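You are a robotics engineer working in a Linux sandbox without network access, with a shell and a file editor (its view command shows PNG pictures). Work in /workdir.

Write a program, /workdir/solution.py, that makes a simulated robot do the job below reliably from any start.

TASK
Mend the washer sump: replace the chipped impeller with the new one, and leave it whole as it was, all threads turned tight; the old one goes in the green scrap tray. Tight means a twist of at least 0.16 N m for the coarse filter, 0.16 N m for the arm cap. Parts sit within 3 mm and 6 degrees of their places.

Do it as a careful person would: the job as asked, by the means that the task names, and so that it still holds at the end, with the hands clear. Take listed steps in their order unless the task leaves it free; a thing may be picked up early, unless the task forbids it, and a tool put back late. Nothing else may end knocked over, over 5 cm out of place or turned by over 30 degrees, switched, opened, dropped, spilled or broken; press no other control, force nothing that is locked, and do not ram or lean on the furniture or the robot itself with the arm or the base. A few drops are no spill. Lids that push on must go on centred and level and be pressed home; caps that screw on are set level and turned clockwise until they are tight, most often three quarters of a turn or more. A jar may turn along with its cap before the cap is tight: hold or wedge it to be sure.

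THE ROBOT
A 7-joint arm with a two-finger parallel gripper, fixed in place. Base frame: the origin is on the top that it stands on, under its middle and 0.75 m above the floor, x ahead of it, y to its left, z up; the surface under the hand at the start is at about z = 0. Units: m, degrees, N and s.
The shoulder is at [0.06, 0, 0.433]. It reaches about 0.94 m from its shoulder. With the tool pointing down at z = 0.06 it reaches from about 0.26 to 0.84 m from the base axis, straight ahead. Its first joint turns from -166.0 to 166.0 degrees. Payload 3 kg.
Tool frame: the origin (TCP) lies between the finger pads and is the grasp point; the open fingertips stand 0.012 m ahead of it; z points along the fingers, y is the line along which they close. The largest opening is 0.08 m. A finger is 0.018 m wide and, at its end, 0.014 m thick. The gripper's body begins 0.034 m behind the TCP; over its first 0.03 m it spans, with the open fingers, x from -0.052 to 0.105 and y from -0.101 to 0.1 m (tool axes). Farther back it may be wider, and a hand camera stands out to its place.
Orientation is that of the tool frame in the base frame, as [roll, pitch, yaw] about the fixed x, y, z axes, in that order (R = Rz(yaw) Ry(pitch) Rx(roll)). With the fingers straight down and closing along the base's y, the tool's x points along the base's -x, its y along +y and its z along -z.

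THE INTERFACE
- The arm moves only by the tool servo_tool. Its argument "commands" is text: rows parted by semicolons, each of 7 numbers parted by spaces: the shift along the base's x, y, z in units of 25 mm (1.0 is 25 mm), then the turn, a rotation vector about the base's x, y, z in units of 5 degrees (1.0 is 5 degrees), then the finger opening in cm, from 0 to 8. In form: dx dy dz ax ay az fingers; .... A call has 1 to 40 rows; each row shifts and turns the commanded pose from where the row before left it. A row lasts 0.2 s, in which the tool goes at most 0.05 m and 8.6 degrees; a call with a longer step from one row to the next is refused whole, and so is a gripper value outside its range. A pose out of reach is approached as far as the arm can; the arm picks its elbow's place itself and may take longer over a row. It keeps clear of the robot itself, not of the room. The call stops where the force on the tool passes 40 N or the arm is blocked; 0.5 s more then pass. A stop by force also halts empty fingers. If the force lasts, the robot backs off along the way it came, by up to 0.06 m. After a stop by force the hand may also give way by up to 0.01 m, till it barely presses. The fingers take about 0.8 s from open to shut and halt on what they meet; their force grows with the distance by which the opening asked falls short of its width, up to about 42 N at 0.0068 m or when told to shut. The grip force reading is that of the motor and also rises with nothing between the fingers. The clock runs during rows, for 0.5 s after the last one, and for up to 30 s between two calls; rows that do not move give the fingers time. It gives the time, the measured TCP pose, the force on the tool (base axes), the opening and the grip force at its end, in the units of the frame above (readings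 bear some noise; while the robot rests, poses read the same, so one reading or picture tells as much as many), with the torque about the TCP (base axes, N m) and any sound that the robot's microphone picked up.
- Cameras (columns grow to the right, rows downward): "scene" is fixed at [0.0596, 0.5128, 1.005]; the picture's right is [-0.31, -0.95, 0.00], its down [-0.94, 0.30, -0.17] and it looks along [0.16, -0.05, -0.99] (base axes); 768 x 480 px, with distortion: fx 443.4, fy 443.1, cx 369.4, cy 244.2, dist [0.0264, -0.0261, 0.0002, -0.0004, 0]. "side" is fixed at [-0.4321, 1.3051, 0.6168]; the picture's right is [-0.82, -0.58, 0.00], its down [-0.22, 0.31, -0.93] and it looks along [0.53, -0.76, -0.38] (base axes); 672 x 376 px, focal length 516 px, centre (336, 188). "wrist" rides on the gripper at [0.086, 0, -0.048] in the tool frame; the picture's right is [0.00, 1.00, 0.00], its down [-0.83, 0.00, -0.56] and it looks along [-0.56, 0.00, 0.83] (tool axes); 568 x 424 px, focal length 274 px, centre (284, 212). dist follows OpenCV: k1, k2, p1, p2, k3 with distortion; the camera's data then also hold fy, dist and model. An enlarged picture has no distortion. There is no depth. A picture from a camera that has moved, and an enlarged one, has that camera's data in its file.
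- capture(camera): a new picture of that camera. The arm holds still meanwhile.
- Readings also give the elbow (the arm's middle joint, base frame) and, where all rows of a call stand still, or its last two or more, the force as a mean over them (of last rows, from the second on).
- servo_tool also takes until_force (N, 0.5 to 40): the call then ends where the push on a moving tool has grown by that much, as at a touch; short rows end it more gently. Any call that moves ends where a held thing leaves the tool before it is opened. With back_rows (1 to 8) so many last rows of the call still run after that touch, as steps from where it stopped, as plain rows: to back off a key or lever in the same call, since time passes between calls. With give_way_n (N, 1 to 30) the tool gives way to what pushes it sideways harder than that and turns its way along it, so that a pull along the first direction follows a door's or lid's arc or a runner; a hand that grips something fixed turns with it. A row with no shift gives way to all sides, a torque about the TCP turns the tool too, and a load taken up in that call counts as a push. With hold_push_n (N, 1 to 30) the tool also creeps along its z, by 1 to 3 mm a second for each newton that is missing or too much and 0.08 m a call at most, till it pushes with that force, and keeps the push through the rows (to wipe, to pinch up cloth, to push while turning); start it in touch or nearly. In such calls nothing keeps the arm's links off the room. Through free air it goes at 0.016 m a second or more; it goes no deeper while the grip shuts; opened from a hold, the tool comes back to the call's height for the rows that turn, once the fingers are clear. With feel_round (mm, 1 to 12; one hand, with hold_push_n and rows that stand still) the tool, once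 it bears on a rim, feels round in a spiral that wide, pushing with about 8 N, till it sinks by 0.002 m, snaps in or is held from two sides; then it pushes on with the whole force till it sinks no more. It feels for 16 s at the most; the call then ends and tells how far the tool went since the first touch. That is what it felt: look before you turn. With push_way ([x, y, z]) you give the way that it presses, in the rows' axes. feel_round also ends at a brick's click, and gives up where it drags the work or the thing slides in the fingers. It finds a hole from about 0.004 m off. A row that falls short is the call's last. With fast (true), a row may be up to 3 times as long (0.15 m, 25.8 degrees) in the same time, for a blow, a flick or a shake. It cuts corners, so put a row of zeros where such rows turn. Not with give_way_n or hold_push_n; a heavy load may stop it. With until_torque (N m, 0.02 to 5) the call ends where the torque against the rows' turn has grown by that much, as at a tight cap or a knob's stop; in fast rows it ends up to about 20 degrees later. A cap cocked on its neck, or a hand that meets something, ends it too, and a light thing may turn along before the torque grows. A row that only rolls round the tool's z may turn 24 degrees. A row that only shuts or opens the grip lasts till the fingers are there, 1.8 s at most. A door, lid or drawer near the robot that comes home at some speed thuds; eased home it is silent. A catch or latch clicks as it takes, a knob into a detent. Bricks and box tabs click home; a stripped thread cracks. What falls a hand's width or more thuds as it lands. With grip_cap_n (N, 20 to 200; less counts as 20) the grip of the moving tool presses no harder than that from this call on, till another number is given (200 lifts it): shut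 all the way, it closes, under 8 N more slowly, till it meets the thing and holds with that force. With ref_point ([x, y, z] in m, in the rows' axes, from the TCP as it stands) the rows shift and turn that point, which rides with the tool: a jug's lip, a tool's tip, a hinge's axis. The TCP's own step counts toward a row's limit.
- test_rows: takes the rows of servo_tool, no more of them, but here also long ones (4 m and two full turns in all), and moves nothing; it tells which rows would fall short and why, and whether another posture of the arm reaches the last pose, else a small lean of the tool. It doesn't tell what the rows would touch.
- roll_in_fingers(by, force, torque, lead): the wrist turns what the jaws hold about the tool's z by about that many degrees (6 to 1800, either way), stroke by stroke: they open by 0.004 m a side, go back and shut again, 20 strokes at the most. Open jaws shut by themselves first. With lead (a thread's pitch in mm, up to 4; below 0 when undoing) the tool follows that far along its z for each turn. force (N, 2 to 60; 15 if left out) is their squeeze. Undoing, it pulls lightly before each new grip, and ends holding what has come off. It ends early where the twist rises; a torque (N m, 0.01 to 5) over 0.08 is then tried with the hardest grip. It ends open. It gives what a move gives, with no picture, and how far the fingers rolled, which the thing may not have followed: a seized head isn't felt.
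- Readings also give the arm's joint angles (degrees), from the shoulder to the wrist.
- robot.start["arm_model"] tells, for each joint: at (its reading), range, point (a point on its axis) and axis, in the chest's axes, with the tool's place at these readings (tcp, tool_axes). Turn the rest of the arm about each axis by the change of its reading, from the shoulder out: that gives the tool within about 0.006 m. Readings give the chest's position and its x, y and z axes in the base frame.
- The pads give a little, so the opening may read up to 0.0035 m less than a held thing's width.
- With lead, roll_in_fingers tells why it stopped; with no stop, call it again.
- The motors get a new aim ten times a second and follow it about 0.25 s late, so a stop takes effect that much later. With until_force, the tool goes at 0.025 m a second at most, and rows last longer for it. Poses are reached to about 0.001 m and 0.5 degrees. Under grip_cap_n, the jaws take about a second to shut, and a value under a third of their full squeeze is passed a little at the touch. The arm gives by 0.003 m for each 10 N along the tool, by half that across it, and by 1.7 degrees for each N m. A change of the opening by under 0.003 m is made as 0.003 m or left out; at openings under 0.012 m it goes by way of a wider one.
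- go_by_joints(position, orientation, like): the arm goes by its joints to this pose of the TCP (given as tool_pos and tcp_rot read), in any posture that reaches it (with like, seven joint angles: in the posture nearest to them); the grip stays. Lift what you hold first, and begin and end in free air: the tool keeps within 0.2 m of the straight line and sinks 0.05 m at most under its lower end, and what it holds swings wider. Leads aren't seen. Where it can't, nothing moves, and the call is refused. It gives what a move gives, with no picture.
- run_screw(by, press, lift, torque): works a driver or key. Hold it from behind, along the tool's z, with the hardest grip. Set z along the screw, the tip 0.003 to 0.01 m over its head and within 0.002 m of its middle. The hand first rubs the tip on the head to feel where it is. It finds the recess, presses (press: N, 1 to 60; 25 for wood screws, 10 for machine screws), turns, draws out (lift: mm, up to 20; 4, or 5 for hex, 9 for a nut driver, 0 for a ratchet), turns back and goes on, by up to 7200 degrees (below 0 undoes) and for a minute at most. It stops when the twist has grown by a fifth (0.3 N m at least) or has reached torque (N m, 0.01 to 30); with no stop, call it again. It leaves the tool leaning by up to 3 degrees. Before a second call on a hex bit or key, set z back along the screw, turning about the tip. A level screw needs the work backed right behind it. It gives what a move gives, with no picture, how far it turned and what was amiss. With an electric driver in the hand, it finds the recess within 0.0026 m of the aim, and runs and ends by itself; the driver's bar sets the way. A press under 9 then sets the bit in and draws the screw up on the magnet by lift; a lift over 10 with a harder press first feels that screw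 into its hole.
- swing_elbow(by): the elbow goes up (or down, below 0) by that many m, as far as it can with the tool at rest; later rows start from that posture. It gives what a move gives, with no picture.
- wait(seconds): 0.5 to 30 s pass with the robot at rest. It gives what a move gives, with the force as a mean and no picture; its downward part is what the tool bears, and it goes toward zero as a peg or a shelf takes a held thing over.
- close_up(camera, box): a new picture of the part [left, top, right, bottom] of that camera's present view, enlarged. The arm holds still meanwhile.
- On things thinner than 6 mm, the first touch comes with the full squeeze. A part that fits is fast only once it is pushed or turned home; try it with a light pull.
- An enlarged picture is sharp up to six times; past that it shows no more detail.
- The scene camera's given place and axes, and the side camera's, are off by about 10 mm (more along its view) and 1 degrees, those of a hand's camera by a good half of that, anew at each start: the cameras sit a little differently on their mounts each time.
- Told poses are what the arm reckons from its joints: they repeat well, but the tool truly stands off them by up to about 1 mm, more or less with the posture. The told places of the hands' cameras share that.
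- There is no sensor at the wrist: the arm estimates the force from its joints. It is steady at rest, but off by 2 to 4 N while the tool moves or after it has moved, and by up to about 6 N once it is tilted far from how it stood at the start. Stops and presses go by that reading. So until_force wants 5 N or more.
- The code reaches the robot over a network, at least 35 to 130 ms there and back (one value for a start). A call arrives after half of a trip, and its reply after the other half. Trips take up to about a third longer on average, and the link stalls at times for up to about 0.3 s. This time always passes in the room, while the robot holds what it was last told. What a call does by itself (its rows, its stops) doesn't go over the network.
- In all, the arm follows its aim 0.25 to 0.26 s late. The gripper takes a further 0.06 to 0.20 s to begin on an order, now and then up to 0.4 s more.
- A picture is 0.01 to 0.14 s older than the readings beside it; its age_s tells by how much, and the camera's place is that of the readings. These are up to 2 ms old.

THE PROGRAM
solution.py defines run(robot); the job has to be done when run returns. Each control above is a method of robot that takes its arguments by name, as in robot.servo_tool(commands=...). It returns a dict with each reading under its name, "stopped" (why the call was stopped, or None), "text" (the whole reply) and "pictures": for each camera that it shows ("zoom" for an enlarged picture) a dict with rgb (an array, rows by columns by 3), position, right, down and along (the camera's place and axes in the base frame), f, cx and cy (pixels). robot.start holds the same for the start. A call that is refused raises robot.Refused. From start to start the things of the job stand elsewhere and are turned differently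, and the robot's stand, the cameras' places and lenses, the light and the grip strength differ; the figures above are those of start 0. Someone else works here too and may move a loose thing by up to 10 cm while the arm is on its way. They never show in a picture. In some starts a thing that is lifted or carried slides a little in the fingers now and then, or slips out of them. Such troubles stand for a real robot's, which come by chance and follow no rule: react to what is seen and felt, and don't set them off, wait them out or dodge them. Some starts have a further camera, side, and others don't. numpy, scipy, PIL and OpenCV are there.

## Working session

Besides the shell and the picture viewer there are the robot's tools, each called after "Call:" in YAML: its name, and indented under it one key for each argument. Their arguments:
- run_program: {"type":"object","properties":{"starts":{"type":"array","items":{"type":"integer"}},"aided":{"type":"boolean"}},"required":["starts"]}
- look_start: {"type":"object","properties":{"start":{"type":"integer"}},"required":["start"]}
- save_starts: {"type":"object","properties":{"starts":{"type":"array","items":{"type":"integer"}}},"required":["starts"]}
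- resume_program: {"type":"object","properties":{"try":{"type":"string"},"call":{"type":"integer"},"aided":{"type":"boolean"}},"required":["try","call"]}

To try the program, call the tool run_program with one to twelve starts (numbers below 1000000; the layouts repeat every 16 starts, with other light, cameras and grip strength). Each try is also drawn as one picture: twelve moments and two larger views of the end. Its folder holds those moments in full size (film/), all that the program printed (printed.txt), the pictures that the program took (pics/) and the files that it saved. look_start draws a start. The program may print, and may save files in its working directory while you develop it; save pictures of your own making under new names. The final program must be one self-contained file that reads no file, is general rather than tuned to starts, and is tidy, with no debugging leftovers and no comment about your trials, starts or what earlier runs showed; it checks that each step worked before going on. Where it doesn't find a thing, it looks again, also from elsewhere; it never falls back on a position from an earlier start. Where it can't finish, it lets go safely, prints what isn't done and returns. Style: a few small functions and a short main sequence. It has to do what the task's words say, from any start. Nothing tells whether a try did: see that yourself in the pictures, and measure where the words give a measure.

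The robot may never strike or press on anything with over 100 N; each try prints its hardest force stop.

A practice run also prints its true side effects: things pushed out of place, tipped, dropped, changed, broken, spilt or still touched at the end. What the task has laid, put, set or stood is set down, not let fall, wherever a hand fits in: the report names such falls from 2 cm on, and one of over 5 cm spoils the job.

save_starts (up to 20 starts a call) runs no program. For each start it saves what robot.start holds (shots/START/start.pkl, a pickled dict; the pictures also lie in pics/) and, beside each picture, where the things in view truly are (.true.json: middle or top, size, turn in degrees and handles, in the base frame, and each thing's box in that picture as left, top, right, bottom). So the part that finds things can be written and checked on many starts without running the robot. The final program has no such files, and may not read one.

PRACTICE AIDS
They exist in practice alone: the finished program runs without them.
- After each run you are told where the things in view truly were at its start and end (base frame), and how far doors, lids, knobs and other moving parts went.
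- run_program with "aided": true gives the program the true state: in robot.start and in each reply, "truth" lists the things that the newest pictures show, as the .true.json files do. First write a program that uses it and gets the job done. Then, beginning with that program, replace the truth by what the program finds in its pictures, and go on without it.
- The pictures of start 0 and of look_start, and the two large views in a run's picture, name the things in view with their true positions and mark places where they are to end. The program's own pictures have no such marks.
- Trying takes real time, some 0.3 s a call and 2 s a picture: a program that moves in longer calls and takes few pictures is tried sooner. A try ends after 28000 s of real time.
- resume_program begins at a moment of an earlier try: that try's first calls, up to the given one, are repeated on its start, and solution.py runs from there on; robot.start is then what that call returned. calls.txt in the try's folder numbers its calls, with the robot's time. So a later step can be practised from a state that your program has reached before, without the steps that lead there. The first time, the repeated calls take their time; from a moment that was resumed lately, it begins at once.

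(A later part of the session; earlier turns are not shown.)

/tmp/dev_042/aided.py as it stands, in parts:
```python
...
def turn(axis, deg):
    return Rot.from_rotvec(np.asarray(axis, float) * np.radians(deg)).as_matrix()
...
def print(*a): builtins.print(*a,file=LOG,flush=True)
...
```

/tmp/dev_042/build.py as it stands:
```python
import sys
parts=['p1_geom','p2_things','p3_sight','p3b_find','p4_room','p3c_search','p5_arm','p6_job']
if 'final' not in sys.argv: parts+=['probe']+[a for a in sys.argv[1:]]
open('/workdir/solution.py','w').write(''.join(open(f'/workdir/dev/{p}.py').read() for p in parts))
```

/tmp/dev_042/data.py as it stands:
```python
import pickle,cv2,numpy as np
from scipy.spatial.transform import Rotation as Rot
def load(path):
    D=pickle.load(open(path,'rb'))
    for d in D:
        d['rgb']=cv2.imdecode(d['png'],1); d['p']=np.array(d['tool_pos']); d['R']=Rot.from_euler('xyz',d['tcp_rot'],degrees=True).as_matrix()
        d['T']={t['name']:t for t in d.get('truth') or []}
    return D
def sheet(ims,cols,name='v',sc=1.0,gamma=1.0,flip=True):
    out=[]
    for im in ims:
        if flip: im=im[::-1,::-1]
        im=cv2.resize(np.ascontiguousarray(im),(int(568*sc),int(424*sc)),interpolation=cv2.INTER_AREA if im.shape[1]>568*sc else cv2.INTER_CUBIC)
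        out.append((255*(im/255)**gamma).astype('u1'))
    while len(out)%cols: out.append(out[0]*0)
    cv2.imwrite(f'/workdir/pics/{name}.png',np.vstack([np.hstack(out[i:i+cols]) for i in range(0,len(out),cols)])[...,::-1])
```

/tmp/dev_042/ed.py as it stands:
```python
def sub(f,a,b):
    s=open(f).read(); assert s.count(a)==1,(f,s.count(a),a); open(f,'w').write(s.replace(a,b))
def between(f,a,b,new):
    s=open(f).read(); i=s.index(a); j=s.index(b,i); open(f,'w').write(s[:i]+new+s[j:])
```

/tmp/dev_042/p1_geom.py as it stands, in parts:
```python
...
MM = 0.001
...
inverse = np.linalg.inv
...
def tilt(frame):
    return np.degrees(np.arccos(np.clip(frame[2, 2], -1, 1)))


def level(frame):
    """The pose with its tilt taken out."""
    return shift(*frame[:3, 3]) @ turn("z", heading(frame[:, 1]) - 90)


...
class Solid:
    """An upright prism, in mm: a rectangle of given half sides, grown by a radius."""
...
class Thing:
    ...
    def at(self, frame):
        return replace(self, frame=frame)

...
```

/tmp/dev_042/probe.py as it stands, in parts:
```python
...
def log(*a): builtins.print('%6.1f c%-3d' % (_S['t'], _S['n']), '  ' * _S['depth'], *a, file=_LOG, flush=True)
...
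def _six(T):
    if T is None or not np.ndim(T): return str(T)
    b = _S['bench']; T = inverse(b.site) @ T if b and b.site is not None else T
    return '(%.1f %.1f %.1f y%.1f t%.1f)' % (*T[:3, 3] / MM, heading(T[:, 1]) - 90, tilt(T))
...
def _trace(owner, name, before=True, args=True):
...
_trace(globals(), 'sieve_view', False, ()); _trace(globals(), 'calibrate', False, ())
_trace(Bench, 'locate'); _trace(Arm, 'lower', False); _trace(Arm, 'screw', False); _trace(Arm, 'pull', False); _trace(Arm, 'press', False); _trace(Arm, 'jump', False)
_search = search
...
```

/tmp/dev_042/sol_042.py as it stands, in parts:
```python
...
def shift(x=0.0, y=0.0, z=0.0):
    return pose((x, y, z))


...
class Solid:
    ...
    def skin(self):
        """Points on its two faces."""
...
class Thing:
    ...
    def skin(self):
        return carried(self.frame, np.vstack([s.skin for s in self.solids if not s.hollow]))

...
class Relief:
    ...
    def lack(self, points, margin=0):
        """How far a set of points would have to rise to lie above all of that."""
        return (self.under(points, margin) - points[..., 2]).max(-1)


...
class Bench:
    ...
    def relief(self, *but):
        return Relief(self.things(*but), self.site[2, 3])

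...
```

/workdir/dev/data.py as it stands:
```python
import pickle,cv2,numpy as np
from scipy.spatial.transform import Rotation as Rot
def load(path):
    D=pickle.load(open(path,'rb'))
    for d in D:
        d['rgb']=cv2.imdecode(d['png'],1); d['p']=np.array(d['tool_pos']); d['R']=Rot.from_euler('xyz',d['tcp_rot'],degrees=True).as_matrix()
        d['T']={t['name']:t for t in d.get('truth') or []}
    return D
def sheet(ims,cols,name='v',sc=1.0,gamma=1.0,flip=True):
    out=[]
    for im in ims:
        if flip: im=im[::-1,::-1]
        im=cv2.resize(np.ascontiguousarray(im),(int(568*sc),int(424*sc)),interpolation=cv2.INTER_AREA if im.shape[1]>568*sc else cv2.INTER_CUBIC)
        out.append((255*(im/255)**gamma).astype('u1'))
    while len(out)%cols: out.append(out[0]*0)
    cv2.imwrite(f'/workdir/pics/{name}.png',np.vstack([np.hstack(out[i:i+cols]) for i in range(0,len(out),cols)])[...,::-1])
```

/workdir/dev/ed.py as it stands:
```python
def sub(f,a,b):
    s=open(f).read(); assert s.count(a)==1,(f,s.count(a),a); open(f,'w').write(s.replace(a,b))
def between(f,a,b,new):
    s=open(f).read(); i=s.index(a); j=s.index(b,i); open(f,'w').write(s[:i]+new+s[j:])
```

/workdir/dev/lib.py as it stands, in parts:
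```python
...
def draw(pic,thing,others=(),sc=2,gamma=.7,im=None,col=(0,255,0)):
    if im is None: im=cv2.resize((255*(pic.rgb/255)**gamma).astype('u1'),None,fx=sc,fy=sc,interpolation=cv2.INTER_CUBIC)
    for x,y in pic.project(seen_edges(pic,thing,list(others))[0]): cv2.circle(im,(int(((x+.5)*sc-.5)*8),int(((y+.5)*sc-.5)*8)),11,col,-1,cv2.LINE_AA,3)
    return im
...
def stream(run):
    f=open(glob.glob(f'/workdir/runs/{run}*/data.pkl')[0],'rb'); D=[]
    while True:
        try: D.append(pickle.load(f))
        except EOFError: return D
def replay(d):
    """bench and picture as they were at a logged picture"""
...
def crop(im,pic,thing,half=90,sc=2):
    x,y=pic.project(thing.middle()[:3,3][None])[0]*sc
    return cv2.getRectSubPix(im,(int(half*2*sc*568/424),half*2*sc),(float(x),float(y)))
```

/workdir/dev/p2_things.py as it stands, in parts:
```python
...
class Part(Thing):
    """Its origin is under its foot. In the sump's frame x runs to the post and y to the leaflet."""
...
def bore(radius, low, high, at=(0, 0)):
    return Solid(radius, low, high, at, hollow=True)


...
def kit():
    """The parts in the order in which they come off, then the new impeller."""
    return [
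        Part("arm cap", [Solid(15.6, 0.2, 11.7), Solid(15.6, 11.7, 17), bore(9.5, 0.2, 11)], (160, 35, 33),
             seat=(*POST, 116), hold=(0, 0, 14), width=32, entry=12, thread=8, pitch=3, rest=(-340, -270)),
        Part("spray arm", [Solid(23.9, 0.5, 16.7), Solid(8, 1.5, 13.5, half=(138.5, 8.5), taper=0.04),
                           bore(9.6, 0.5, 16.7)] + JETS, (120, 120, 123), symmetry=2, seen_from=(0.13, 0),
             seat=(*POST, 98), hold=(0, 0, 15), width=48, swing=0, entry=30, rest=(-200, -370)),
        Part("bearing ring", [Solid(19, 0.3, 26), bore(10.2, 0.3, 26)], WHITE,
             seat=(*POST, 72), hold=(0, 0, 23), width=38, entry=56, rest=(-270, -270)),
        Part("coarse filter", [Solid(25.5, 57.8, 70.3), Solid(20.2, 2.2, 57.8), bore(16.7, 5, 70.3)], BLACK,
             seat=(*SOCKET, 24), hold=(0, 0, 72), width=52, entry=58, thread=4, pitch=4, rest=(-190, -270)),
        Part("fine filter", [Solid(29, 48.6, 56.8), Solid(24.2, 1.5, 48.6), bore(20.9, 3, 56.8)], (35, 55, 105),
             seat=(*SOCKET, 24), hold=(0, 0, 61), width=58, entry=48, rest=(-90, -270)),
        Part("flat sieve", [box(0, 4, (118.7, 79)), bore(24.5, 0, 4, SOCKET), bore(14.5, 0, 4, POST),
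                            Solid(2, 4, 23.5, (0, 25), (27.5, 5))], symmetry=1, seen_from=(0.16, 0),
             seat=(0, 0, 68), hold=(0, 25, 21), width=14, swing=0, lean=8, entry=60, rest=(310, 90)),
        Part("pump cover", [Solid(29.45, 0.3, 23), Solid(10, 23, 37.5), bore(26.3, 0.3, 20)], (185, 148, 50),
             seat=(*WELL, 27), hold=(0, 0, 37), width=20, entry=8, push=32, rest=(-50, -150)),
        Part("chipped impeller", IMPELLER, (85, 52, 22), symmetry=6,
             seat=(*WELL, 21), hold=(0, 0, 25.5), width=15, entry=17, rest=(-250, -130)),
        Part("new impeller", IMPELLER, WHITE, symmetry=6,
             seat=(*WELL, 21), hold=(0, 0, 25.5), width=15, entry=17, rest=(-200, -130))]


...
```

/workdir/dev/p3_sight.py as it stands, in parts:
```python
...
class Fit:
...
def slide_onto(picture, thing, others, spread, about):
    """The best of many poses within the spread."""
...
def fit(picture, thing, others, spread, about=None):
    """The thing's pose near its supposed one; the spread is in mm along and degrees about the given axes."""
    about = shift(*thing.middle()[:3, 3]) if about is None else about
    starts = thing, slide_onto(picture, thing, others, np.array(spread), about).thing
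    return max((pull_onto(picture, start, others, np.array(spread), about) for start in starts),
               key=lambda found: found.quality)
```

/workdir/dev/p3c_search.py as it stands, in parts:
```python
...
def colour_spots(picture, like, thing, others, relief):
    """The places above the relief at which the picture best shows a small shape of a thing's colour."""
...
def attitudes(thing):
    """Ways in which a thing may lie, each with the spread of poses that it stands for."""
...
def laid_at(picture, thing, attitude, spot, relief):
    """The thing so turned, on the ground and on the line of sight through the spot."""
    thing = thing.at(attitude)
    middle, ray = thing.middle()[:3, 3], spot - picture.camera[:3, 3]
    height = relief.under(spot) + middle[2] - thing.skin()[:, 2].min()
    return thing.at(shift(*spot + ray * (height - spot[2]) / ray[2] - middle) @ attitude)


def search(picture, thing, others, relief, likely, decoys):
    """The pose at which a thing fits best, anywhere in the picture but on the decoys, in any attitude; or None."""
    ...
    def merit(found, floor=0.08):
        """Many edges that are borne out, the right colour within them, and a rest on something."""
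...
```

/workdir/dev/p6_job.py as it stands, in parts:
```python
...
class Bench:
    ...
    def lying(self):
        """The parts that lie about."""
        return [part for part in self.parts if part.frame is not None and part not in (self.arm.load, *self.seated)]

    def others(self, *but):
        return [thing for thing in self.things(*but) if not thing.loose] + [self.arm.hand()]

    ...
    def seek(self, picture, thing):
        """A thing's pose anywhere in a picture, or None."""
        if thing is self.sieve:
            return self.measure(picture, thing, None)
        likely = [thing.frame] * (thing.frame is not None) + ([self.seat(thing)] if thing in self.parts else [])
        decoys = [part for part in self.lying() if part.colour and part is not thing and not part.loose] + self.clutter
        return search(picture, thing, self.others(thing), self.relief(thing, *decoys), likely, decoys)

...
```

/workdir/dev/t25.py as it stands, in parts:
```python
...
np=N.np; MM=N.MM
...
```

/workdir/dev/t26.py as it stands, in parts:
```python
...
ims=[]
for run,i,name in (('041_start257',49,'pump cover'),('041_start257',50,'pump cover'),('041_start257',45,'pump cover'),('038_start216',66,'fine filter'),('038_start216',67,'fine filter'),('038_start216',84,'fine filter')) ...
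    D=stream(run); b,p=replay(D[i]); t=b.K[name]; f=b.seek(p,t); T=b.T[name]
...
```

View /workdir/pics/v.png

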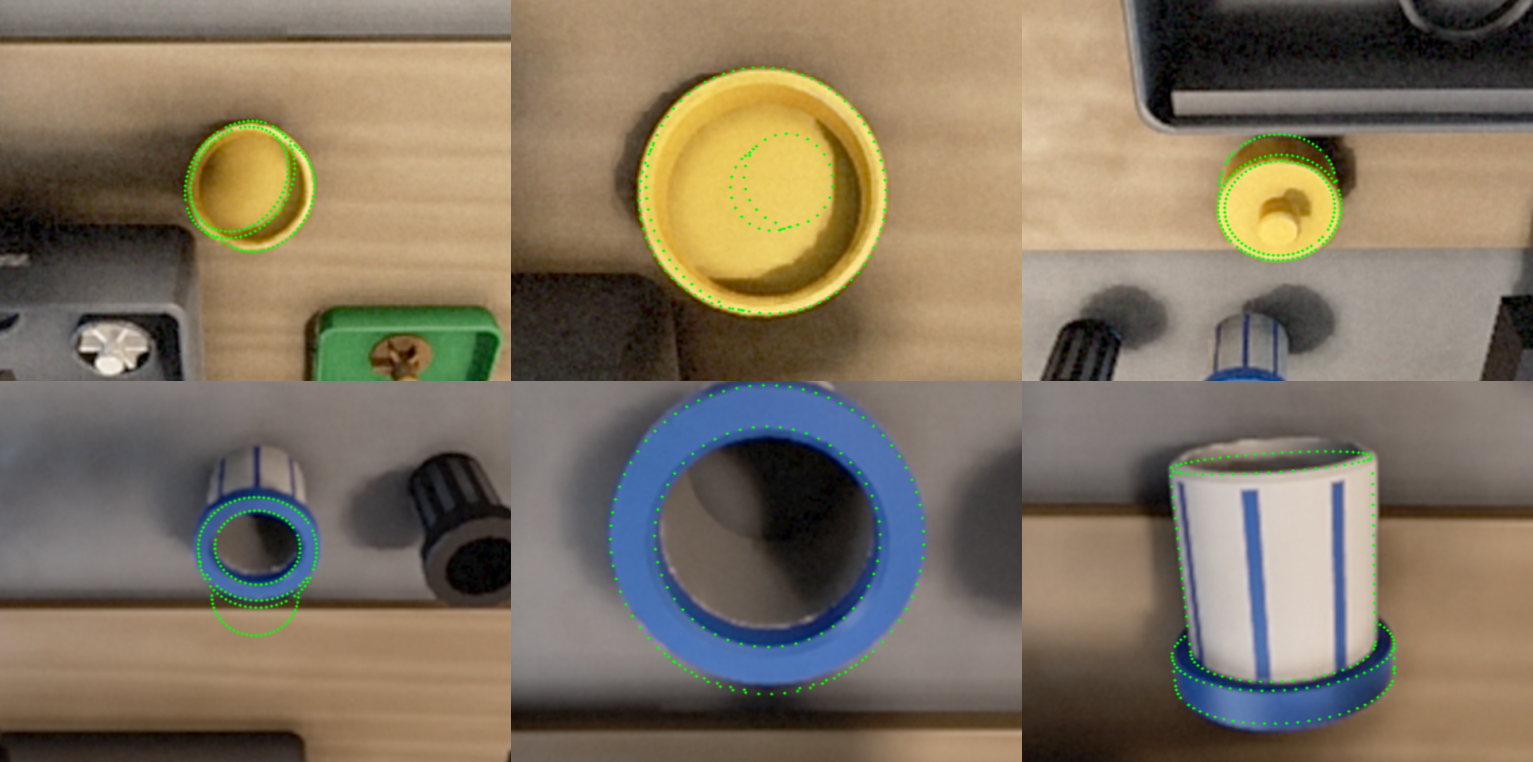

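```bash
cd /workdir/dev && python3 - <<'E'
from ed import *
between('p3c_search.py','''    spins, spread = (0, 30)''','''def laid_at''','''    spins, spin = ((0, 30), 15) if thing.symmetry else ((0,), 0)
    rings = zip(range(0, 181, 30), (1, 6, 10, 12, 10, 6, 1))
    return [(turn("z", yaw), (30, 30, 2, 0, 0, spin)) for yaw in spins] + [
        (turn("z", 360 * i / count) @ turn("y", slope) @ turn("z", yaw), (16, 16, 16, 15, 15, spin))
        for slope, count in rings for i in range(count) for yaw in spins]


''')
between('p3c_search.py','''    def refined(guess):''','''    return best.thing.frame if''','''    def slid(guess, spread):
        return slide_onto(picture, guess, others, np.array(spread), guess.middle())

    def refined(guess):
        return fit(picture, guess, others, (8, 6, 6, 7, 7, 8 * (thing.symmetry > 0)), guess.middle())

    spots = colour_spots(picture, like, thing, others, relief)
    rough = sorted((slid(laid_at(picture, thing, attitude, spot, relief), spread)
                    for spot in spots for attitude, spread in attitudes(thing)), key=lambda found: -merit(found, 0.03))
    guesses = [thing.at(frame) for frame in likely] + [found.thing for found in rough[:12]]
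    best = max(map(refined, guesses), key=merit, default=Fit(thing))
    if not merit(best):
        return None
    for _ in range(2):
        middle, flip = best.thing.middle(), turn("x", 180)
        guesses = [thing.at(middle @ change @ inverse(middle) @ best.thing.frame)
                   for change in (np.eye(4), flip, flip @ turn("z", 30), inverse(middle) @ level(middle))]
        guesses += [slid(guess, (16, 16, 20, 20, 20, 0)).thing for guess in guesses]
        best = max(best, *map(refined, guesses), key=merit)
''')
E
sed -n '/^def search/,$p' p3c_search.py; for i in 0 1; do cp /tmp/t25_$i.txt /tmp/t25old_$i.txt; done
cat > sum25.py <<'E'
import sys,re,glob
def rd(p):
    R={}
    for f in glob.glob(p):
        for l in open(f):
            m=re.search(r'new (None|\(.*, (\d+)\)) \| err (\S+) tilt (\S+)',l); R[l.split('|')[0]]=(m[3],m[2],m[4])
    return R
def good(r): return r[0]!='None' and float(r[0])<5 and abs(int(r[1])-float(r[2]))<7
A,B=rd('/tmp/t25old_*'),rd('/tmp/t25_*')
for k in B:
    if not good(B[k]) or not good(A[k]): print(k,'old',A[k][:2],'new',B[k][:2],'true tilt',B[k][2])
print(sum(good(A[k]) for k in B),sum(good(B[k]) for k in B),len(B))
E
(python3 t25.py 0 > /tmp/e0 2>&1 &) ; (python3 t25.py 1 > /tmp/e1 2>&1 &) ; sleep 575; cat /tmp/e0 /tmp/e1
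```

```text
def search(picture, thing, others, relief, likely, decoys):
    """The pose at which a thing fits best, anywhere in the picture but on the decoys, in any attitude; or None."""
    like = picture.likeness(thing.colour, decoys)

    def merit(found, floor=0.08):
        """Many edges that are borne out, the right colour within them, and a rest on something."""
        if found.quality <= floor:
            return 0
        colour = read(like, (0.85 * found.pixels + 0.15 * found.pixels.mean(0))[None]).mean()
        gap = max(-relief.lack(found.thing.skin(), 6), 0)
        return ((found.quality - floor) * len(found.pixels) * min(colour, 0.5) / (1 + (gap / 0.015) ** 2)
                * (1 - tilt(found.thing.frame) / 2000))

    def slid(guess, spread):
        return slide_onto(picture, guess, others, np.array(spread), guess.middle())

    def refined(guess):
        return fit(picture, guess, others, (8, 6, 6, 7, 7, 8 * (thing.symmetry > 0)), guess.middle())

    spots = colour_spots(picture, like, thing, others, relief)
    rough = sorted((slid(laid_at(picture, thing, attitude, spot, relief), spread)
                    for spot in spots for attitude, spread in attitudes(thing)), key=lambda found: -merit(found, 0.03))
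    guesses = [thing.at(frame) for frame in likely] + [found.thing for found in rough[:12]]
    best = max(map(refined, guesses), key=merit, default=Fit(thing))
    if not merit(best):
        return None
    for _ in range(2):
        middle, flip = best.thing.middle(), turn("x", 180)
        guesses = [thing.at(middle @ change @ inverse(middle) @ best.thing.frame)
                   for change in (np.eye(4), flip, flip @ turn("z", 30), inverse(middle) @ level(middle))]
        guesses += [slid(guess, (16, 16, 20, 20, 20, 0)).thing for guess in guesses]
        best = max(best, *map(refined, guesses), key=merit)
    return best.thing.frame if best.quality > GOOD_FIT else None
```

```bash
cd /workdir/dev; for i in $(seq 110); do pgrep -f t25.py >/dev/null || break; sleep 5; done; cat /tmp/e0 /tmp/e1; python3 sum25.py
```

```text
Traceback (most recent call last):
  File "/workdir/dev/sum25.py", line 11, in <module>
    if not good(B[k]) or not good(A[k]): print(k,'old',A[k][:2],'new',B[k][:2],'true tilt',B[k][2])
           ~~~~^^^^^^
  File "/workdir/dev/sum25.py", line 8, in good
    def good(r): return r[0]!='None' and float(r[0])<5 and abs(int(r[1])-float(r[2]))<7
                                                                         ~~~~~^^^^^^
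ValueError: could not convert string to float: 'None'
```

```bash
cd /workdir/dev; sed -i "s/float(r\[2\]))<7/float(r[2].replace('None','0')))<7/" sum25.py; python3 sum25.py
```

```text
038 214 57 far fine filter  old ('14.8', '16') new ('1.4', '0') true tilt 0
038 214 76 far arm cap  old ('5.4', '9') new ('5.4', '9') true tilt 0
038 216 11 far arm cap  old ('11.9', '12') new ('2.7', '7') true tilt 7
038 216 12 far arm cap  old ('0.1', '14') new ('0.1', '14') true tilt 7
038 216 13 close arm cap  old ('0.5', '16') new ('0.5', '16') true tilt 7
038 216 66 far fine filter  old ('38.1', '67') new ('0.4', '0') true tilt 0
038 216 67 far fine filter  old ('15.2', '39') new ('1.0', '1') true tilt 0
038 216 76 far fine filter  old ('3.6', '65') new ('4.4', '65') true tilt 79
038 216 84 close fine filter  old ('4.8', '68') new ('4.8', '68') true tilt 79
041 222 33 far chipped impeller  old ('1.2', '15') new ('7.7', '14') true tilt 0
041 225 39 far chipped impeller  old ('10.7', '17') new ('4.4', '5') true tilt 0
041 225 49 far pump cover  old ('13.1', '0') new ('13.1', '0') true tilt 1
041 257 5 far scrap tray  old ('5.3', '1') new ('5.3', '1') true tilt None
041 257 45 far pump cover  old ('2.3', '176') new ('2.3', '176') true tilt 0
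041 257 49 far pump cover  old ('3.0', '116') new ('3.0', '116') true tilt 143
041 257 50 close pump cover  old ('9.7', '38') new ('9.7', '38') true tilt 143
038 211 72 far arm cap  old ('5.4', '2') new ('5.4', '2') true tilt 0
038 215 70 far arm cap  old ('2.0', '7') new ('2.0', '7') true tilt 0
041 217 33 far chipped impeller  old ('3.3', '16') new ('6.9', '5') true tilt 0
041 217 37 far chipped impeller  old ('6.6', '3') new ('6.8', '4') true tilt 0
041 219 36 far chipped impeller  old ('8.8', '4') new ('8.8', '4') true tilt 0
041 223 11 far arm cap  old ('3.9', '9') new ('3.9', '9') true tilt 0
041 223 31 far chipped impeller  old ('5.4', '4') new ('5.4', '14') true tilt 0
129 134 152
```

```bash
cd /workdir/dev && cat > t27.py <<'E'
from lib import *
D=stream('041_start257'); ims=[]
for extra in (None,20,18.5):
  for i in (45,46,49,50):
    b,p=replay(D[i]); t=b.K['pump cover']; T=b.T['pump cover']
    if extra: t.solids=t.solids[:2]+[bore(26.3,.3,extra),Solid(26.3,extra,extra+1)]
    f=b.seek(p,t); r=fit(p,t.at(f),b.others(t),(2,2,2,2,2,0)); print(extra,i,round(r.quality,2),len(r.pixels),round(tilt(f)),T['tilt'],np.round((t.at(f).middle()[:3,3]-T['centre'])/MM,1))
    ims.append(crop(draw(p,t.at(f),b.others(t),sc=3,gamma=.6),p,t.at(f),70,3))
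sheet(ims,4,flip=False,sc=.7)
E
python3 t27.py
```

```text
None 45 0.41 169 176 0 [  2.2   0.8 -11.7]
None 46 0.49 163 0 0 [0.1 0.7 0.1]
None 49 0.35 173 116 143 [-1.2  2.8  5.4]
None 50 0.32 128 41 143 [-9.8  1.5 13.3]
20 45 0.43 144 1 0 [0.5 0.7 1.1]
20 46 0.49 163 0 0 [0.1 0.7 0.1]
20 49 0.32 196 118 143 [0.3 2.9 3.4]
20 50 0.29 207 154 143 [-3.6 -4.2 -0.8]
18.5 45 0.43 144 1 0 [0.5 0.7 1.1]
18.5 46 0.49 163 0 0 [0.1 0.7 0.1]
18.5 49 0.31 199 117 143 [-0.6  2.7  4.6]
18.5 50 0.23 218 128 143 [-3.1  2.6  0.7]
```

View /workdir/pics/v.png

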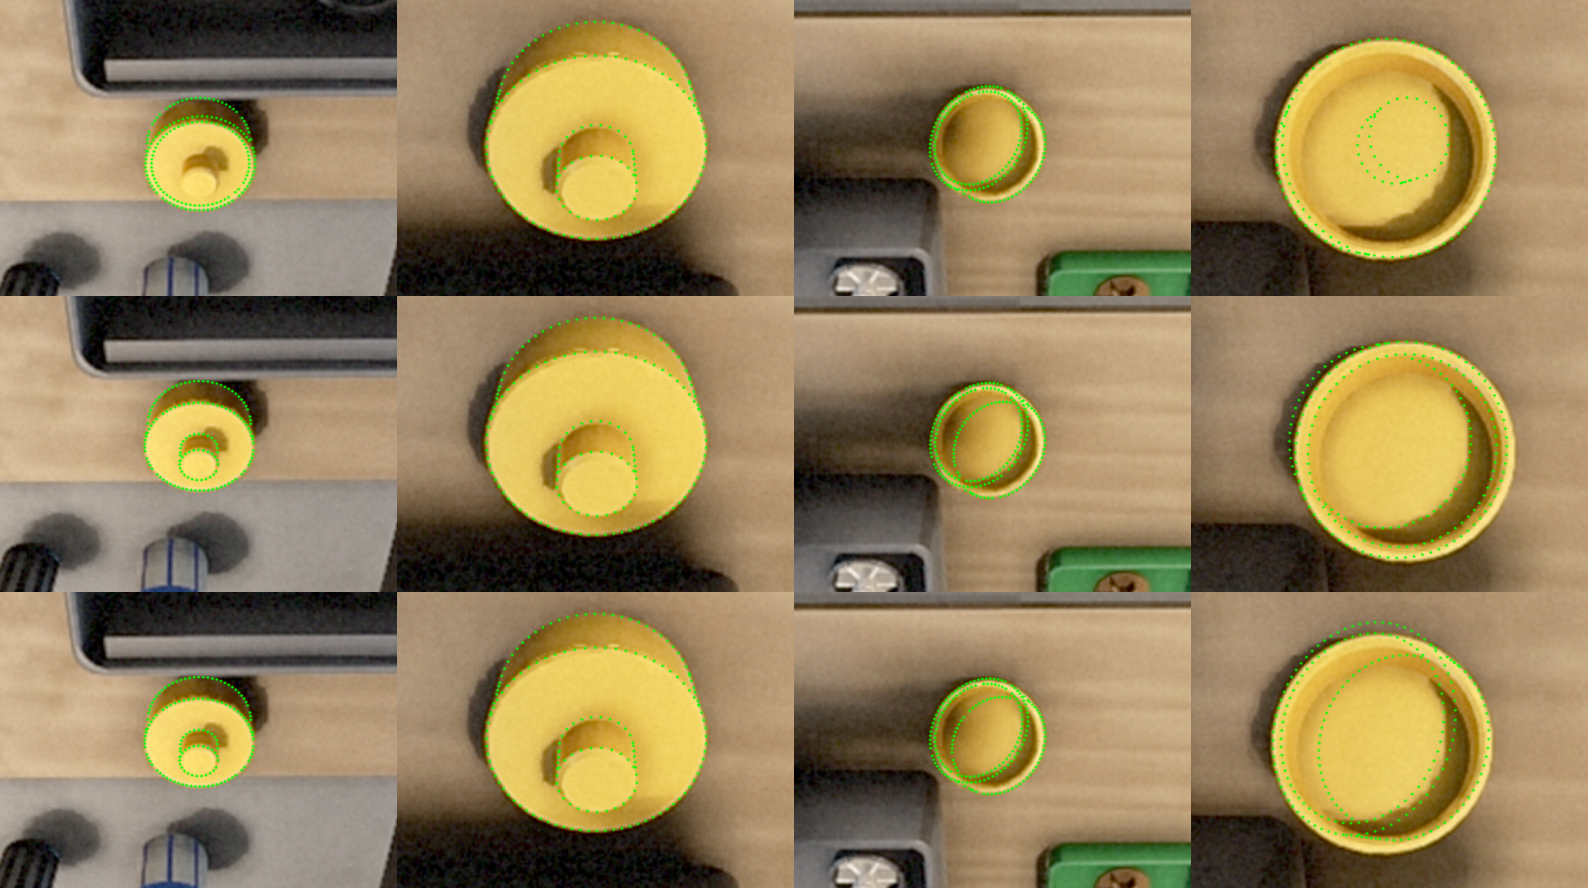

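```bash
cd /workdir/dev && python3 - <<'E'
from ed import *
sub('p2_things.py','''        Part("pump cover", [Solid(29.45, 0.3, 23), Solid(10, 23, 37.5), bore(26.3, 0.3, 20)], (185, 148, 50),
             seat=''','''        Part("pump cover", [Solid(29.45, 0.3, 23), Solid(10, 23, 37.5), bore(26.3, 0.3, 20), Solid(26.3, 20, 21)],
             (185, 148, 50), seat=''')
sub('probe.py',"_trace(Bench, 'locate');","_trace(Bench, 'locate'); _trace(Bench, 'look_round', True, ());")
E
cat > fake.py <<'E'


_FR = {}
def _fake(step):
    def g(bench, part):
        if not _FR: _FR.update(r=np.random.default_rng(int(bench.arm.robot.start['pictures']['scene']['rgb'].sum())), seen=set())
        r = _FR['r']
        if (step, part.name) not in _FR['seen'] and r.random() < .22:
            pool = [p for p in bench.lying() if not p.loose and 'chipped' not in p.name]
            p = part if part in pool and r.random() < .7 else pool[r.integers(len(pool))]
            for _ in range(50):
                a, d = r.uniform(0, 6.28), r.uniform(.04, .1); f = shift(d * np.cos(a), d * np.sin(a)) @ p.frame @ turn('z', r.uniform(-40, 40))
                if abs(bench.relief(p).lack(p.at(f).skin(), 6)) < .003: log('MOVED (belief)', p.name, _six(p.frame), _six(f)); p.frame = f; break
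        _FR['seen'].add((step, part.name))
        return step(bench, part)
    return g
take_off, put_on = _fake(take_off), _fake(put_on)
E
python3 build.py drop2 fake; awk 'length>120' p[1-6]_*.py p3[bc]*.py
```

```text
(no output)
```

Call:
run_program:
  starts: [320,321,322,323,325,326,335,336]
  aided: true

```text
start 320: the program ran to its end; ended at 945 s after 347 calls; force stops 0; side effects: none; picture: runs/044_start320/film.png
truly, at the start (base frame, m): new impeller middle [0.118, 0.57, 0.02], turned -70.0 degrees; flat sieve middle [0.32, 0.347, 0.08], turned -90.0 degrees; fine filter middle [0.284, 0.343, 0.053], turned -90.0 degrees; bearing ring middle [0.32, 0.271, 0.085], turned -90.0 degrees; spray arm middle [0.32, 0.271, 0.107], turned -90.0 degrees; coarse filter middle [0.284, 0.343, 0.06], turned -90.0 degrees; arm cap middle [0.32, 0.271, 0.125], turned -90.0 degrees; scrap tray top [0.285, 0.605, 0.016], turned 160.0 degrees
truly, at the end (base frame, m): new impeller middle [0.117, 0.57, 0.019], turned -70.0 degrees; flat sieve middle [0.32, 0.345, 0.08], turned -87.0 degrees; fine filter middle [0.284, 0.339, 0.053], turned -87.0 degrees; bearing ring middle [0.05, 0.617, 0.013], turned -90.0 degrees; spray arm middle [-0.05, 0.548, 0.009], turned -89.0 degrees; coarse filter middle [0.284, 0.339, 0.064], turned 0.0 degrees; arm cap middle [0.05, 0.686, 0.009], turned -136.0 degrees; scrap tray top [0.285, 0.605, 0.016], turned 160.0 degrees; washer sump middle [0.32, 0.346, 0.07], turned -86.0 degrees; dishwasher sump board middle [0.39, 0.347, 0.006], turned -90.0 degrees; leaflet middle [0.547, 0.347, 0.145], turned -90.0 degrees; green scrap tray middle [0.285, 0.605, 0.023], turned 160.0 degrees
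427 Trying again: the coarse filter slipped out of the fingers
491 Trying again: the coarse filter did not come off its thread
535 Trying again: the coarse filter did not come off its thread
615 Trying again: the coarse filter did not come off its thread
660 Trying again: the coarse filter did not come off its thread
704 Trying again: the coarse filter did not come off its thread
784 Trying again: the coarse filter did not come off its thread
829 Trying again: the coarse filter did not come off its thread
873 Trying again: the coarse filter did not come off its thread
942 Trying again: the coarse filter did not come off its thread
945 Not done: take off the coarse filter; take off the fine filter; take off the flat sieve; take off the pump cover; put the chipped impeller in the tray; fit the new impeller; fit the pump cover; fit the flat sieve; fit the fine filter; fit the coarse filter; fit the bearing ring; fit the spray arm; fit the arm cap; see that the chipped impeller is still in the tray

start 321: the program ran to its end; ended at 1165 s after 520 calls; force stops 0; side effects: none; picture: runs/044_start321/film.png
truly, at the start (base frame, m): new impeller middle [0.226, 0.419, 0.025], turned 60.0 degrees; flat sieve middle [0.32, 0.247, 0.08], turned -90.0 degrees; fine filter middle [0.284, 0.243, 0.053], turned -90.0 degrees; bearing ring middle [0.32, 0.171, 0.085], turned -90.0 degrees; spray arm middle [0.32, 0.171, 0.107], turned -90.0 degrees; coarse filter middle [0.284, 0.243, 0.06], turned -90.0 degrees; arm cap middle [0.32, 0.171, 0.125], turned -90.0 degrees; scrap tray top [0.345, 0.497, 0.016], turned -90.0 degrees
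truly, at the end (base frame, m): new impeller middle [0.318, 0.319, 0.033], turned 90.0 degrees; flat sieve middle [0.319, 0.247, 0.08], turned -90.0 degrees; fine filter middle [0.282, 0.243, 0.053], turned -91.0 degrees; bearing ring middle [0.318, 0.171, 0.085], turned -91.0 degrees; spray arm middle [0.319, 0.171, 0.107], turned -90.0 degrees; coarse filter middle [0.283, 0.242, 0.06], turned -151.0 degrees; arm cap middle [0.319, 0.17, 0.125], turned -105.0 degrees; chipped impeller middle [0.346, 0.498, 0.029], turned -90.0 degrees; scrap tray top [0.345, 0.497, 0.016], turned -90.0 degrees; green scrap tray middle [0.345, 0.497, 0.023], turned -90.0 degrees; washer sump middle [0.319, 0.246, 0.07], turned -90.0 degrees; dishwasher sump board middle [0.39, 0.247, 0.006], turned -90.0 degrees; leaflet middle [0.547, 0.247, 0.145], turned -90.0 degrees; red tea towel middle [0.221, 0.774, 0.032], its own corners [[0.174, 0.904, 0.001], [0.203, 0.745, 0.001], [0.269, 0.721, 0.007], [0.238, 0.84, 0.065]], 14% lying open
366 Trying again: the fine filter slipped out of the fingers
538 Trying again: the chipped impeller slipped out of the fingers
607 Trying again: the fingers did not close on the new impeller
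991 Trying again: the arm cap slipped out of the fingers
1165 The sump is mended.

start 322: the program ran to its end; ended at 1185 s after 551 calls; force stops 0; side effects: none; picture: runs/044_start322/film.png
truly, at the start (base frame, m): new impeller middle [0.535, 0.306, 0.025], turned 15.0 degrees; flat sieve middle [0.472, 0.019, 0.08], turned -135.0 degrees; fine filter middle [0.443, 0.042, 0.053], turned -135.0 degrees; bearing ring middle [0.418, -0.035, 0.085], turned -135.0 degrees; spray arm middle [0.418, -0.035, 0.107], turned -135.0 degrees; coarse filter middle [0.443, 0.042, 0.06], turned -135.0 degrees; arm cap middle [0.418, -0.035, 0.125], turned -135.0 degrees; scrap tray top [0.652, 0.196, 0.016], turned 16.0 degrees; washer sump middle [0.472, 0.019, 0.07], turned -135.0 degrees; leaflet middle [0.632, -0.141, 0.145], turned -135.0 degrees; dishwasher sump board middle [0.521, -0.031, 0.006], turned -135.0 degrees; green scrap tray middle [0.652, 0.196, 0.023], turned 16.0 degrees
truly, at the end (base frame, m): new impeller middle [0.52, 0.069, 0.033], turned 45.0 degrees; flat sieve middle [0.469, 0.019, 0.08], turned -135.0 degrees; fine filter middle [0.441, 0.042, 0.053], turned -135.0 degrees; bearing ring middle [0.416, -0.035, 0.085], turned -135.0 degrees; spray arm middle [0.416, -0.036, 0.107], turned -135.0 degrees; coarse filter middle [0.441, 0.041, 0.06], turned 134.0 degrees; arm cap middle [0.416, -0.035, 0.125], turned -94.0 degrees; chipped impeller middle [0.653, 0.197, 0.029], turned -136.0 degrees; scrap tray top [0.652, 0.196, 0.016], turned 16.0 degrees; green scrap tray middle [0.652, 0.196, 0.023], turned 16.0 degrees; washer sump middle [0.47, 0.019, 0.07], turned -135.0 degrees; dishwasher sump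 board middle [0.521, -0.031, 0.006], turned -135.0 degrees; red tea towel middle [0.774, 0.461, 0.032], its own corners [[0.833, 0.586, 0.001], [0.742, 0.453, 0.001], [0.771, 0.39, 0.007], [0.833, 0.496, 0.065]], 14% lying open; leaflet middle [0.632, -0.141, 0.145], turned -135.0 degrees
198 Trying again: the arm cap slipped out of the fingers
273 Trying again: the spray arm slipped out of the fingers
625 Trying again: the pump cover slipped out of the fingers
698 Trying again: the flat sieve slipped out of the fingers
764 Trying again: the fine filter slipped out of the fingers
922 Trying again: the bearing ring slipped out of the fingers
1185 The sump is mended.

start 323: the program ran to its end; ended at 1228 s after 592 calls; force stops 0; side effects: none; picture: runs/044_start323/film.png
truly, at the start (base frame, m): new impeller middle [0.514, 0.228, 0.025], turned 162.0 degrees; flat sieve middle [0.472, 0.019, 0.08], turned -135.0 degrees; fine filter middle [0.443, 0.042, 0.053], turned -135.0 degrees; bearing ring middle [0.418, -0.035, 0.085], turned -135.0 degrees; spray arm middle [0.418, -0.035, 0.107], turned -135.0 degrees; coarse filter middle [0.443, 0.042, 0.06], turned -135.0 degrees; arm cap middle [0.418, -0.035, 0.125], turned -135.0 degrees; scrap tray top [0.666, 0.178, 0.016], turned -135.0 degrees
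truly, at the end (base frame, m): new impeller middle [0.52, 0.07, 0.033], turned 165.0 degrees; flat sieve middle [0.47, 0.019, 0.08], turned -135.0 degrees; fine filter middle [0.441, 0.042, 0.053], turned -129.0 degrees; bearing ring middle [0.416, -0.035, 0.085], turned -140.0 degrees; spray arm middle [0.416, -0.036, 0.107], turned -135.0 degrees; coarse filter middle [0.441, 0.042, 0.06], turned 123.0 degrees; arm cap middle [0.416, -0.035, 0.125], turned -150.0 degrees; chipped impeller middle [0.666, 0.177, 0.029], turned -135.0 degrees; scrap tray top [0.666, 0.178, 0.016], turned -135.0 degrees; green scrap tray middle [0.666, 0.178, 0.023], turned -135.0 degrees; washer sump middle [0.47, 0.019, 0.07], turned -135.0 degrees; dishwasher sump board middle [0.521, -0.031, 0.006], turned -135.0 degrees; leaflet middle [0.632, -0.141, 0.145], turned -135.0 degrees; red tea towel middle [0.774, 0.461, 0.032], its own corners [[0.833, 0.586, 0.001], [0.742, 0.453, 0.001], [0.771, 0.39, 0.007], [0.833, 0.496, 0.065]], 14% lying open
441 Trying again: the pump cover slipped out of the fingers
561 Trying again: the pump cover slipped out of the fingers
629 Trying again: the fingers did not close on the flat sieve
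660 Trying again: the flat sieve is stuck
841 Trying again: the coarse filter slipped out of the fingers
968 Trying again: the bearing ring slipped out of the fingers
1015 Trying again: the spray arm slipped out of the fingers
1228 The sump is mended.

start 325: the program ran to its end; ended at 972 s after 453 calls; force stops 0; side effects: dw fine on the floor; picture: runs/044_start325/film.png
truly, at the start (base frame, m): new impeller middle [0.19, 0.564, 0.025], turned -112.0 degrees; flat sieve middle [0.32, 0.347, 0.08], turned -90.0 degrees; fine filter middle [0.284, 0.343, 0.053], turned -90.0 degrees; bearing ring middle [0.32, 0.271, 0.085], turned -90.0 degrees; spray arm middle [0.32, 0.271, 0.107], turned -90.0 degrees; coarse filter middle [0.284, 0.343, 0.06], turned -90.0 degrees; arm cap middle [0.32, 0.271, 0.125], turned -90.0 degrees; scrap tray top [0.302, 0.608, 0.016], turned 57.0 degrees; leaflet middle [0.547, 0.347, 0.145], turned -90.0 degrees; washer sump middle [0.32, 0.347, 0.07], turned -90.0 degrees; dishwasher sump board middle [0.39, 0.347, 0.006], turned -90.0 degrees
truly, at the end (base frame, m): new impeller middle [0.319, 0.418, 0.033], turned -90.0 degrees; flat sieve middle [0.32, 0.346, 0.08], turned -90.0 degrees; fine filter middle [-0.65, -0.507, -0.723], turned 135.0 degrees; bearing ring middle [0.05, 0.617, 0.013], turned -90.0 degrees; spray arm middle [-0.051, 0.548, 0.009], turned -90.0 degrees; coarse filter middle [0.05, 0.537, 0.036], turned -165.0 degrees; arm cap middle [0.05, 0.687, 0.009], turned -124.0 degrees; chipped impeller middle [0.303, 0.608, 0.029], turned -90.0 degrees; scrap tray top [0.302, 0.608, 0.016], turned 57.0 degrees; washer sump middle [0.32, 0.347, 0.07], turned -90.0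 degrees; dishwasher sump board middle [0.39, 0.347, 0.006], turned -90.0 degrees; leaflet middle [0.547, 0.347, 0.145], turned -90.0 degrees; green scrap tray middle [0.302, 0.608, 0.023], turned 57.0 degrees
447 Trying again: the chipped impeller slipped out of the fingers
657 Trying again: the fine filter slipped out of the fingers
798 Trying again: there is no room to take the fine filter
811 Trying again: there is no room to take the fine filter
854 Trying again: there is no room to take the fine filter
868 Trying again: there is no room to take the fine filter
881 Trying again: there is no room to take the fine filter
924 Trying again: there is no room to take the fine filter
936 Trying again: there is no room to take the fine filter
950 Trying again: there is no room to take the fine filter
962 Trying again: there is no room to take the fine filter
972 Not done: fit the fine filter; fit the coarse filter; fit the bearing ring; fit the spray arm; fit the arm cap; see that the chipped impeller is still in the tray

start 326: the program ran to its end; ended at 1311 s after 613 calls; force stops 0; side effects: none; picture: runs/044_start326/film.png
truly, at the start (base frame, m): new impeller middle [0.134, 0.553, 0.025], turned -66.0 degrees; flat sieve middle [0.32, 0.347, 0.08], turned -90.0 degrees; fine filter middle [0.284, 0.343, 0.053], turned -90.0 degrees; bearing ring middle [0.32, 0.271, 0.085], turned -90.0 degrees; spray arm middle [0.32, 0.271, 0.107], turned -90.0 degrees; coarse filter middle [0.284, 0.343, 0.06], turned -90.0 degrees; arm cap middle [0.32, 0.271, 0.125], turned -90.0 degrees; scrap tray top [0.345, 0.597, 0.016], turned -90.0 degrees; washer sump middle [0.32, 0.347, 0.07], turned -90.0 degrees
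truly, at the end (base frame, m): new impeller middle [0.319, 0.419, 0.033], turned -31.0 degrees; flat sieve middle [0.318, 0.347, 0.08], turned -90.0 degrees; fine filter middle [0.282, 0.342, 0.053], turned -90.0 degrees; bearing ring middle [0.317, 0.27, 0.085], turned -121.0 degrees; spray arm middle [0.317, 0.27, 0.107], turned -91.0 degrees; coarse filter middle [0.282, 0.342, 0.06], turned -167.0 degrees; arm cap middle [0.318, 0.27, 0.125], turned -127.0 degrees; chipped impeller middle [0.345, 0.597, 0.029], turned -90.0 degrees; scrap tray top [0.345, 0.597, 0.016], turned -90.0 degrees; green scrap tray middle [0.345, 0.597, 0.023], turned -90.0 degrees; washer sump middle [0.318, 0.346, 0.07], turned -90.0 degrees; dishwasher sump board middle [0.39, 0.347, 0.006], turned -90.0 degrees; leaflet middle [0.547, 0.347, 0.145], turned -90.0 degrees; red tea towel middle [0.221, 0.874, 0.032], its own corners [[0.174, 1.004, 0.001], [0.204, 0.845, 0.001], [0.269, 0.821, 0.007], [0.238, 0.94, 0.065]], 14% lying open
259 Trying again: the bearing ring slipped out of the fingers
474 Trying again: the pump cover slipped out of the fingers
540 Trying again: the chipped impeller slipped out of the fingers
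591 Trying again: there is no room to take the chipped impeller
832 Trying again: the fine filter slipped out of the fingers
896 Trying again: the coarse filter slipped out of the fingers
1018 Trying again: the bearing ring slipped out of the fingers
1129 Trying again: the arm cap slipped out of the fingers
1311 The sump is mended.

start 335: the program ran to its end; ended at 1710 s after 769 calls; force stops 0; side effects: none; picture: runs/044_start335/film.png
truly, at the start (base frame, m): new impeller middle [0.12, 0.591, 0.021], turned -65.0 degrees; flat sieve middle [0.32, 0.347, 0.08], turned -90.0 degrees; fine filter middle [0.284, 0.343, 0.053], turned -90.0 degrees; bearing ring middle [0.32, 0.271, 0.085], turned -90.0 degrees; spray arm middle [0.32, 0.271, 0.107], turned -90.0 degrees; coarse filter middle [0.284, 0.343, 0.06], turned -90.0 degrees; arm cap middle [0.32, 0.271, 0.125], turned -90.0 degrees; scrap tray top [0.31, 0.602, 0.016], turned -83.0 degrees; leaflet middle [0.547, 0.347, 0.145], turned -90.0 degrees; washer sump middle [0.32, 0.347, 0.07], turned -90.0 degrees; dishwasher sump board middle [0.39, 0.347, 0.006], turned -90.0 degrees
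truly, at the end (base frame, m): new impeller middle [0.32, 0.419, 0.033], turned -90.0 degrees; flat sieve middle [0.319, 0.347, 0.08], turned -90.0 degrees; fine filter middle [0.284, 0.343, 0.053], turned 120.0 degrees; bearing ring middle [0.319, 0.271, 0.085], turned -121.0 degrees; spray arm middle [0.319, 0.27, 0.107], turned -91.0 degrees; coarse filter middle [0.284, 0.343, 0.06], turned -42.0 degrees; arm cap middle [0.32, 0.271, 0.125], turned -135.0 degrees; chipped impeller middle [0.31, 0.603, 0.029], turned -91.0 degrees; scrap tray top [0.31, 0.602, 0.016], turned -83.0 degrees; green scrap tray middle [0.31, 0.602, 0.023], turned -83.0 degrees; washer sump middle [0.32, 0.347, 0.07], turned -90.0 degrees; red tea towel middle [0.221, 0.874, 0.032], its own corners [[0.174, 1.004, 0.001], [0.203, 0.845, 0.001], [0.269, 0.821, 0.007], [0.238, 0.94, 0.065]], 14% lying open; dishwasher sump board middle [0.39, 0.347, 0.006], turned -90.0 degrees; leaflet middle [0.547, 0.347, 0.145], turned -90.0 degrees
250 Trying again: the spray arm slipped out of the fingers
443 Trying again: the coarse filter slipped out of the fingers
531 Trying again: the fine filter slipped out of the fingers
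702 Trying again: the chipped impeller slipped out of the fingers
753 Trying again: there is no room to take the chipped impeller
962 Trying again: the pump cover slipped out of the fingers
1034 Trying again: the flat sieve slipped out of the fingers
1063 Trying again: the flat sieve slipped out of the fingers
1132 Trying again: the fine filter slipped out of the fingers
1164 Trying again: the fine filter slipped out of the fingers
1204 Trying again: a pose is out of reach
1253 Trying again: a pose is out of reach
1285 Trying again: the fine filter slipped out of the fingers
1532 Trying again: the arm cap slipped out of the fingers
1710 The sump is mended.

start 336: the program ran to its end; ended at 1273 s after 600 calls; force stops 0; side effects: none; picture: runs/044_start336/film.png
truly, at the start (base frame, m): new impeller middle [0.118, 0.57, 0.02], turned -70.0 degrees; flat sieve middle [0.32, 0.347, 0.08], turned -90.0 degrees; fine filter middle [0.284, 0.343, 0.053], turned -90.0 degrees; bearing ring middle [0.32, 0.271, 0.085], turned -90.0 degrees; spray arm middle [0.32, 0.271, 0.107], turned -90.0 degrees; coarse filter middle [0.284, 0.343, 0.06], turned -90.0 degrees; arm cap middle [0.32, 0.271, 0.125], turned -90.0 degrees; scrap tray top [0.285, 0.605, 0.016], turned 160.0 degrees; washer sump middle [0.32, 0.347, 0.07], turned -90.0 degrees; green scrap tray middle [0.285, 0.605, 0.023], turned 160.0 degrees
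truly, at the end (base frame, m): new impeller middle [0.32, 0.419, 0.033], turned -90.0 degrees; flat sieve middle [0.32, 0.347, 0.08], turned -90.0 degrees; fine filter middle [0.284, 0.343, 0.053], turned -90.0 degrees; bearing ring middle [0.32, 0.271, 0.085], turned -120.0 degrees; spray arm middle [0.32, 0.27, 0.107], turned -90.0 degrees; coarse filter middle [0.284, 0.343, 0.06], turned -166.0 degrees; arm cap middle [0.32, 0.271, 0.125], turned -177.0 degrees; chipped impeller middle [0.285, 0.605, 0.029], turned -90.0 degrees; scrap tray top [0.285, 0.605, 0.016], turned 160.0 degrees; green scrap tray middle [0.285, 0.605, 0.023], turned 160.0 degrees; washer sump middle [0.32, 0.347, 0.07], turned -90.0 degrees; red tea towel middle [0.221, 0.874, 0.032], its own corners [[0.174, 1.004, 0.001], [0.203, 0.845, 0.001], [0.269, 0.821, 0.007], [0.238, 0.94, 0.065]], 14% lying open; dishwasher sump board middle [0.39, 0.347, 0.006], turned -90.0 degrees; leaflet middle [0.547, 0.347, 0.145], turned -90.0 degrees
243 Trying again: the spray arm slipped out of the fingers
337 Trying again: the bearing ring slipped out of the fingers
481 Trying again: the fine filter slipped out of the fingers
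585 Trying again: the pump cover slipped out of the fingers
785 Trying again: the flat sieve slipped out of the fingers
902 Trying again: the coarse filter slipped out of the fingers
1096 Trying again: the arm cap slipped out of the fingers
1273 The sump is mended.
```

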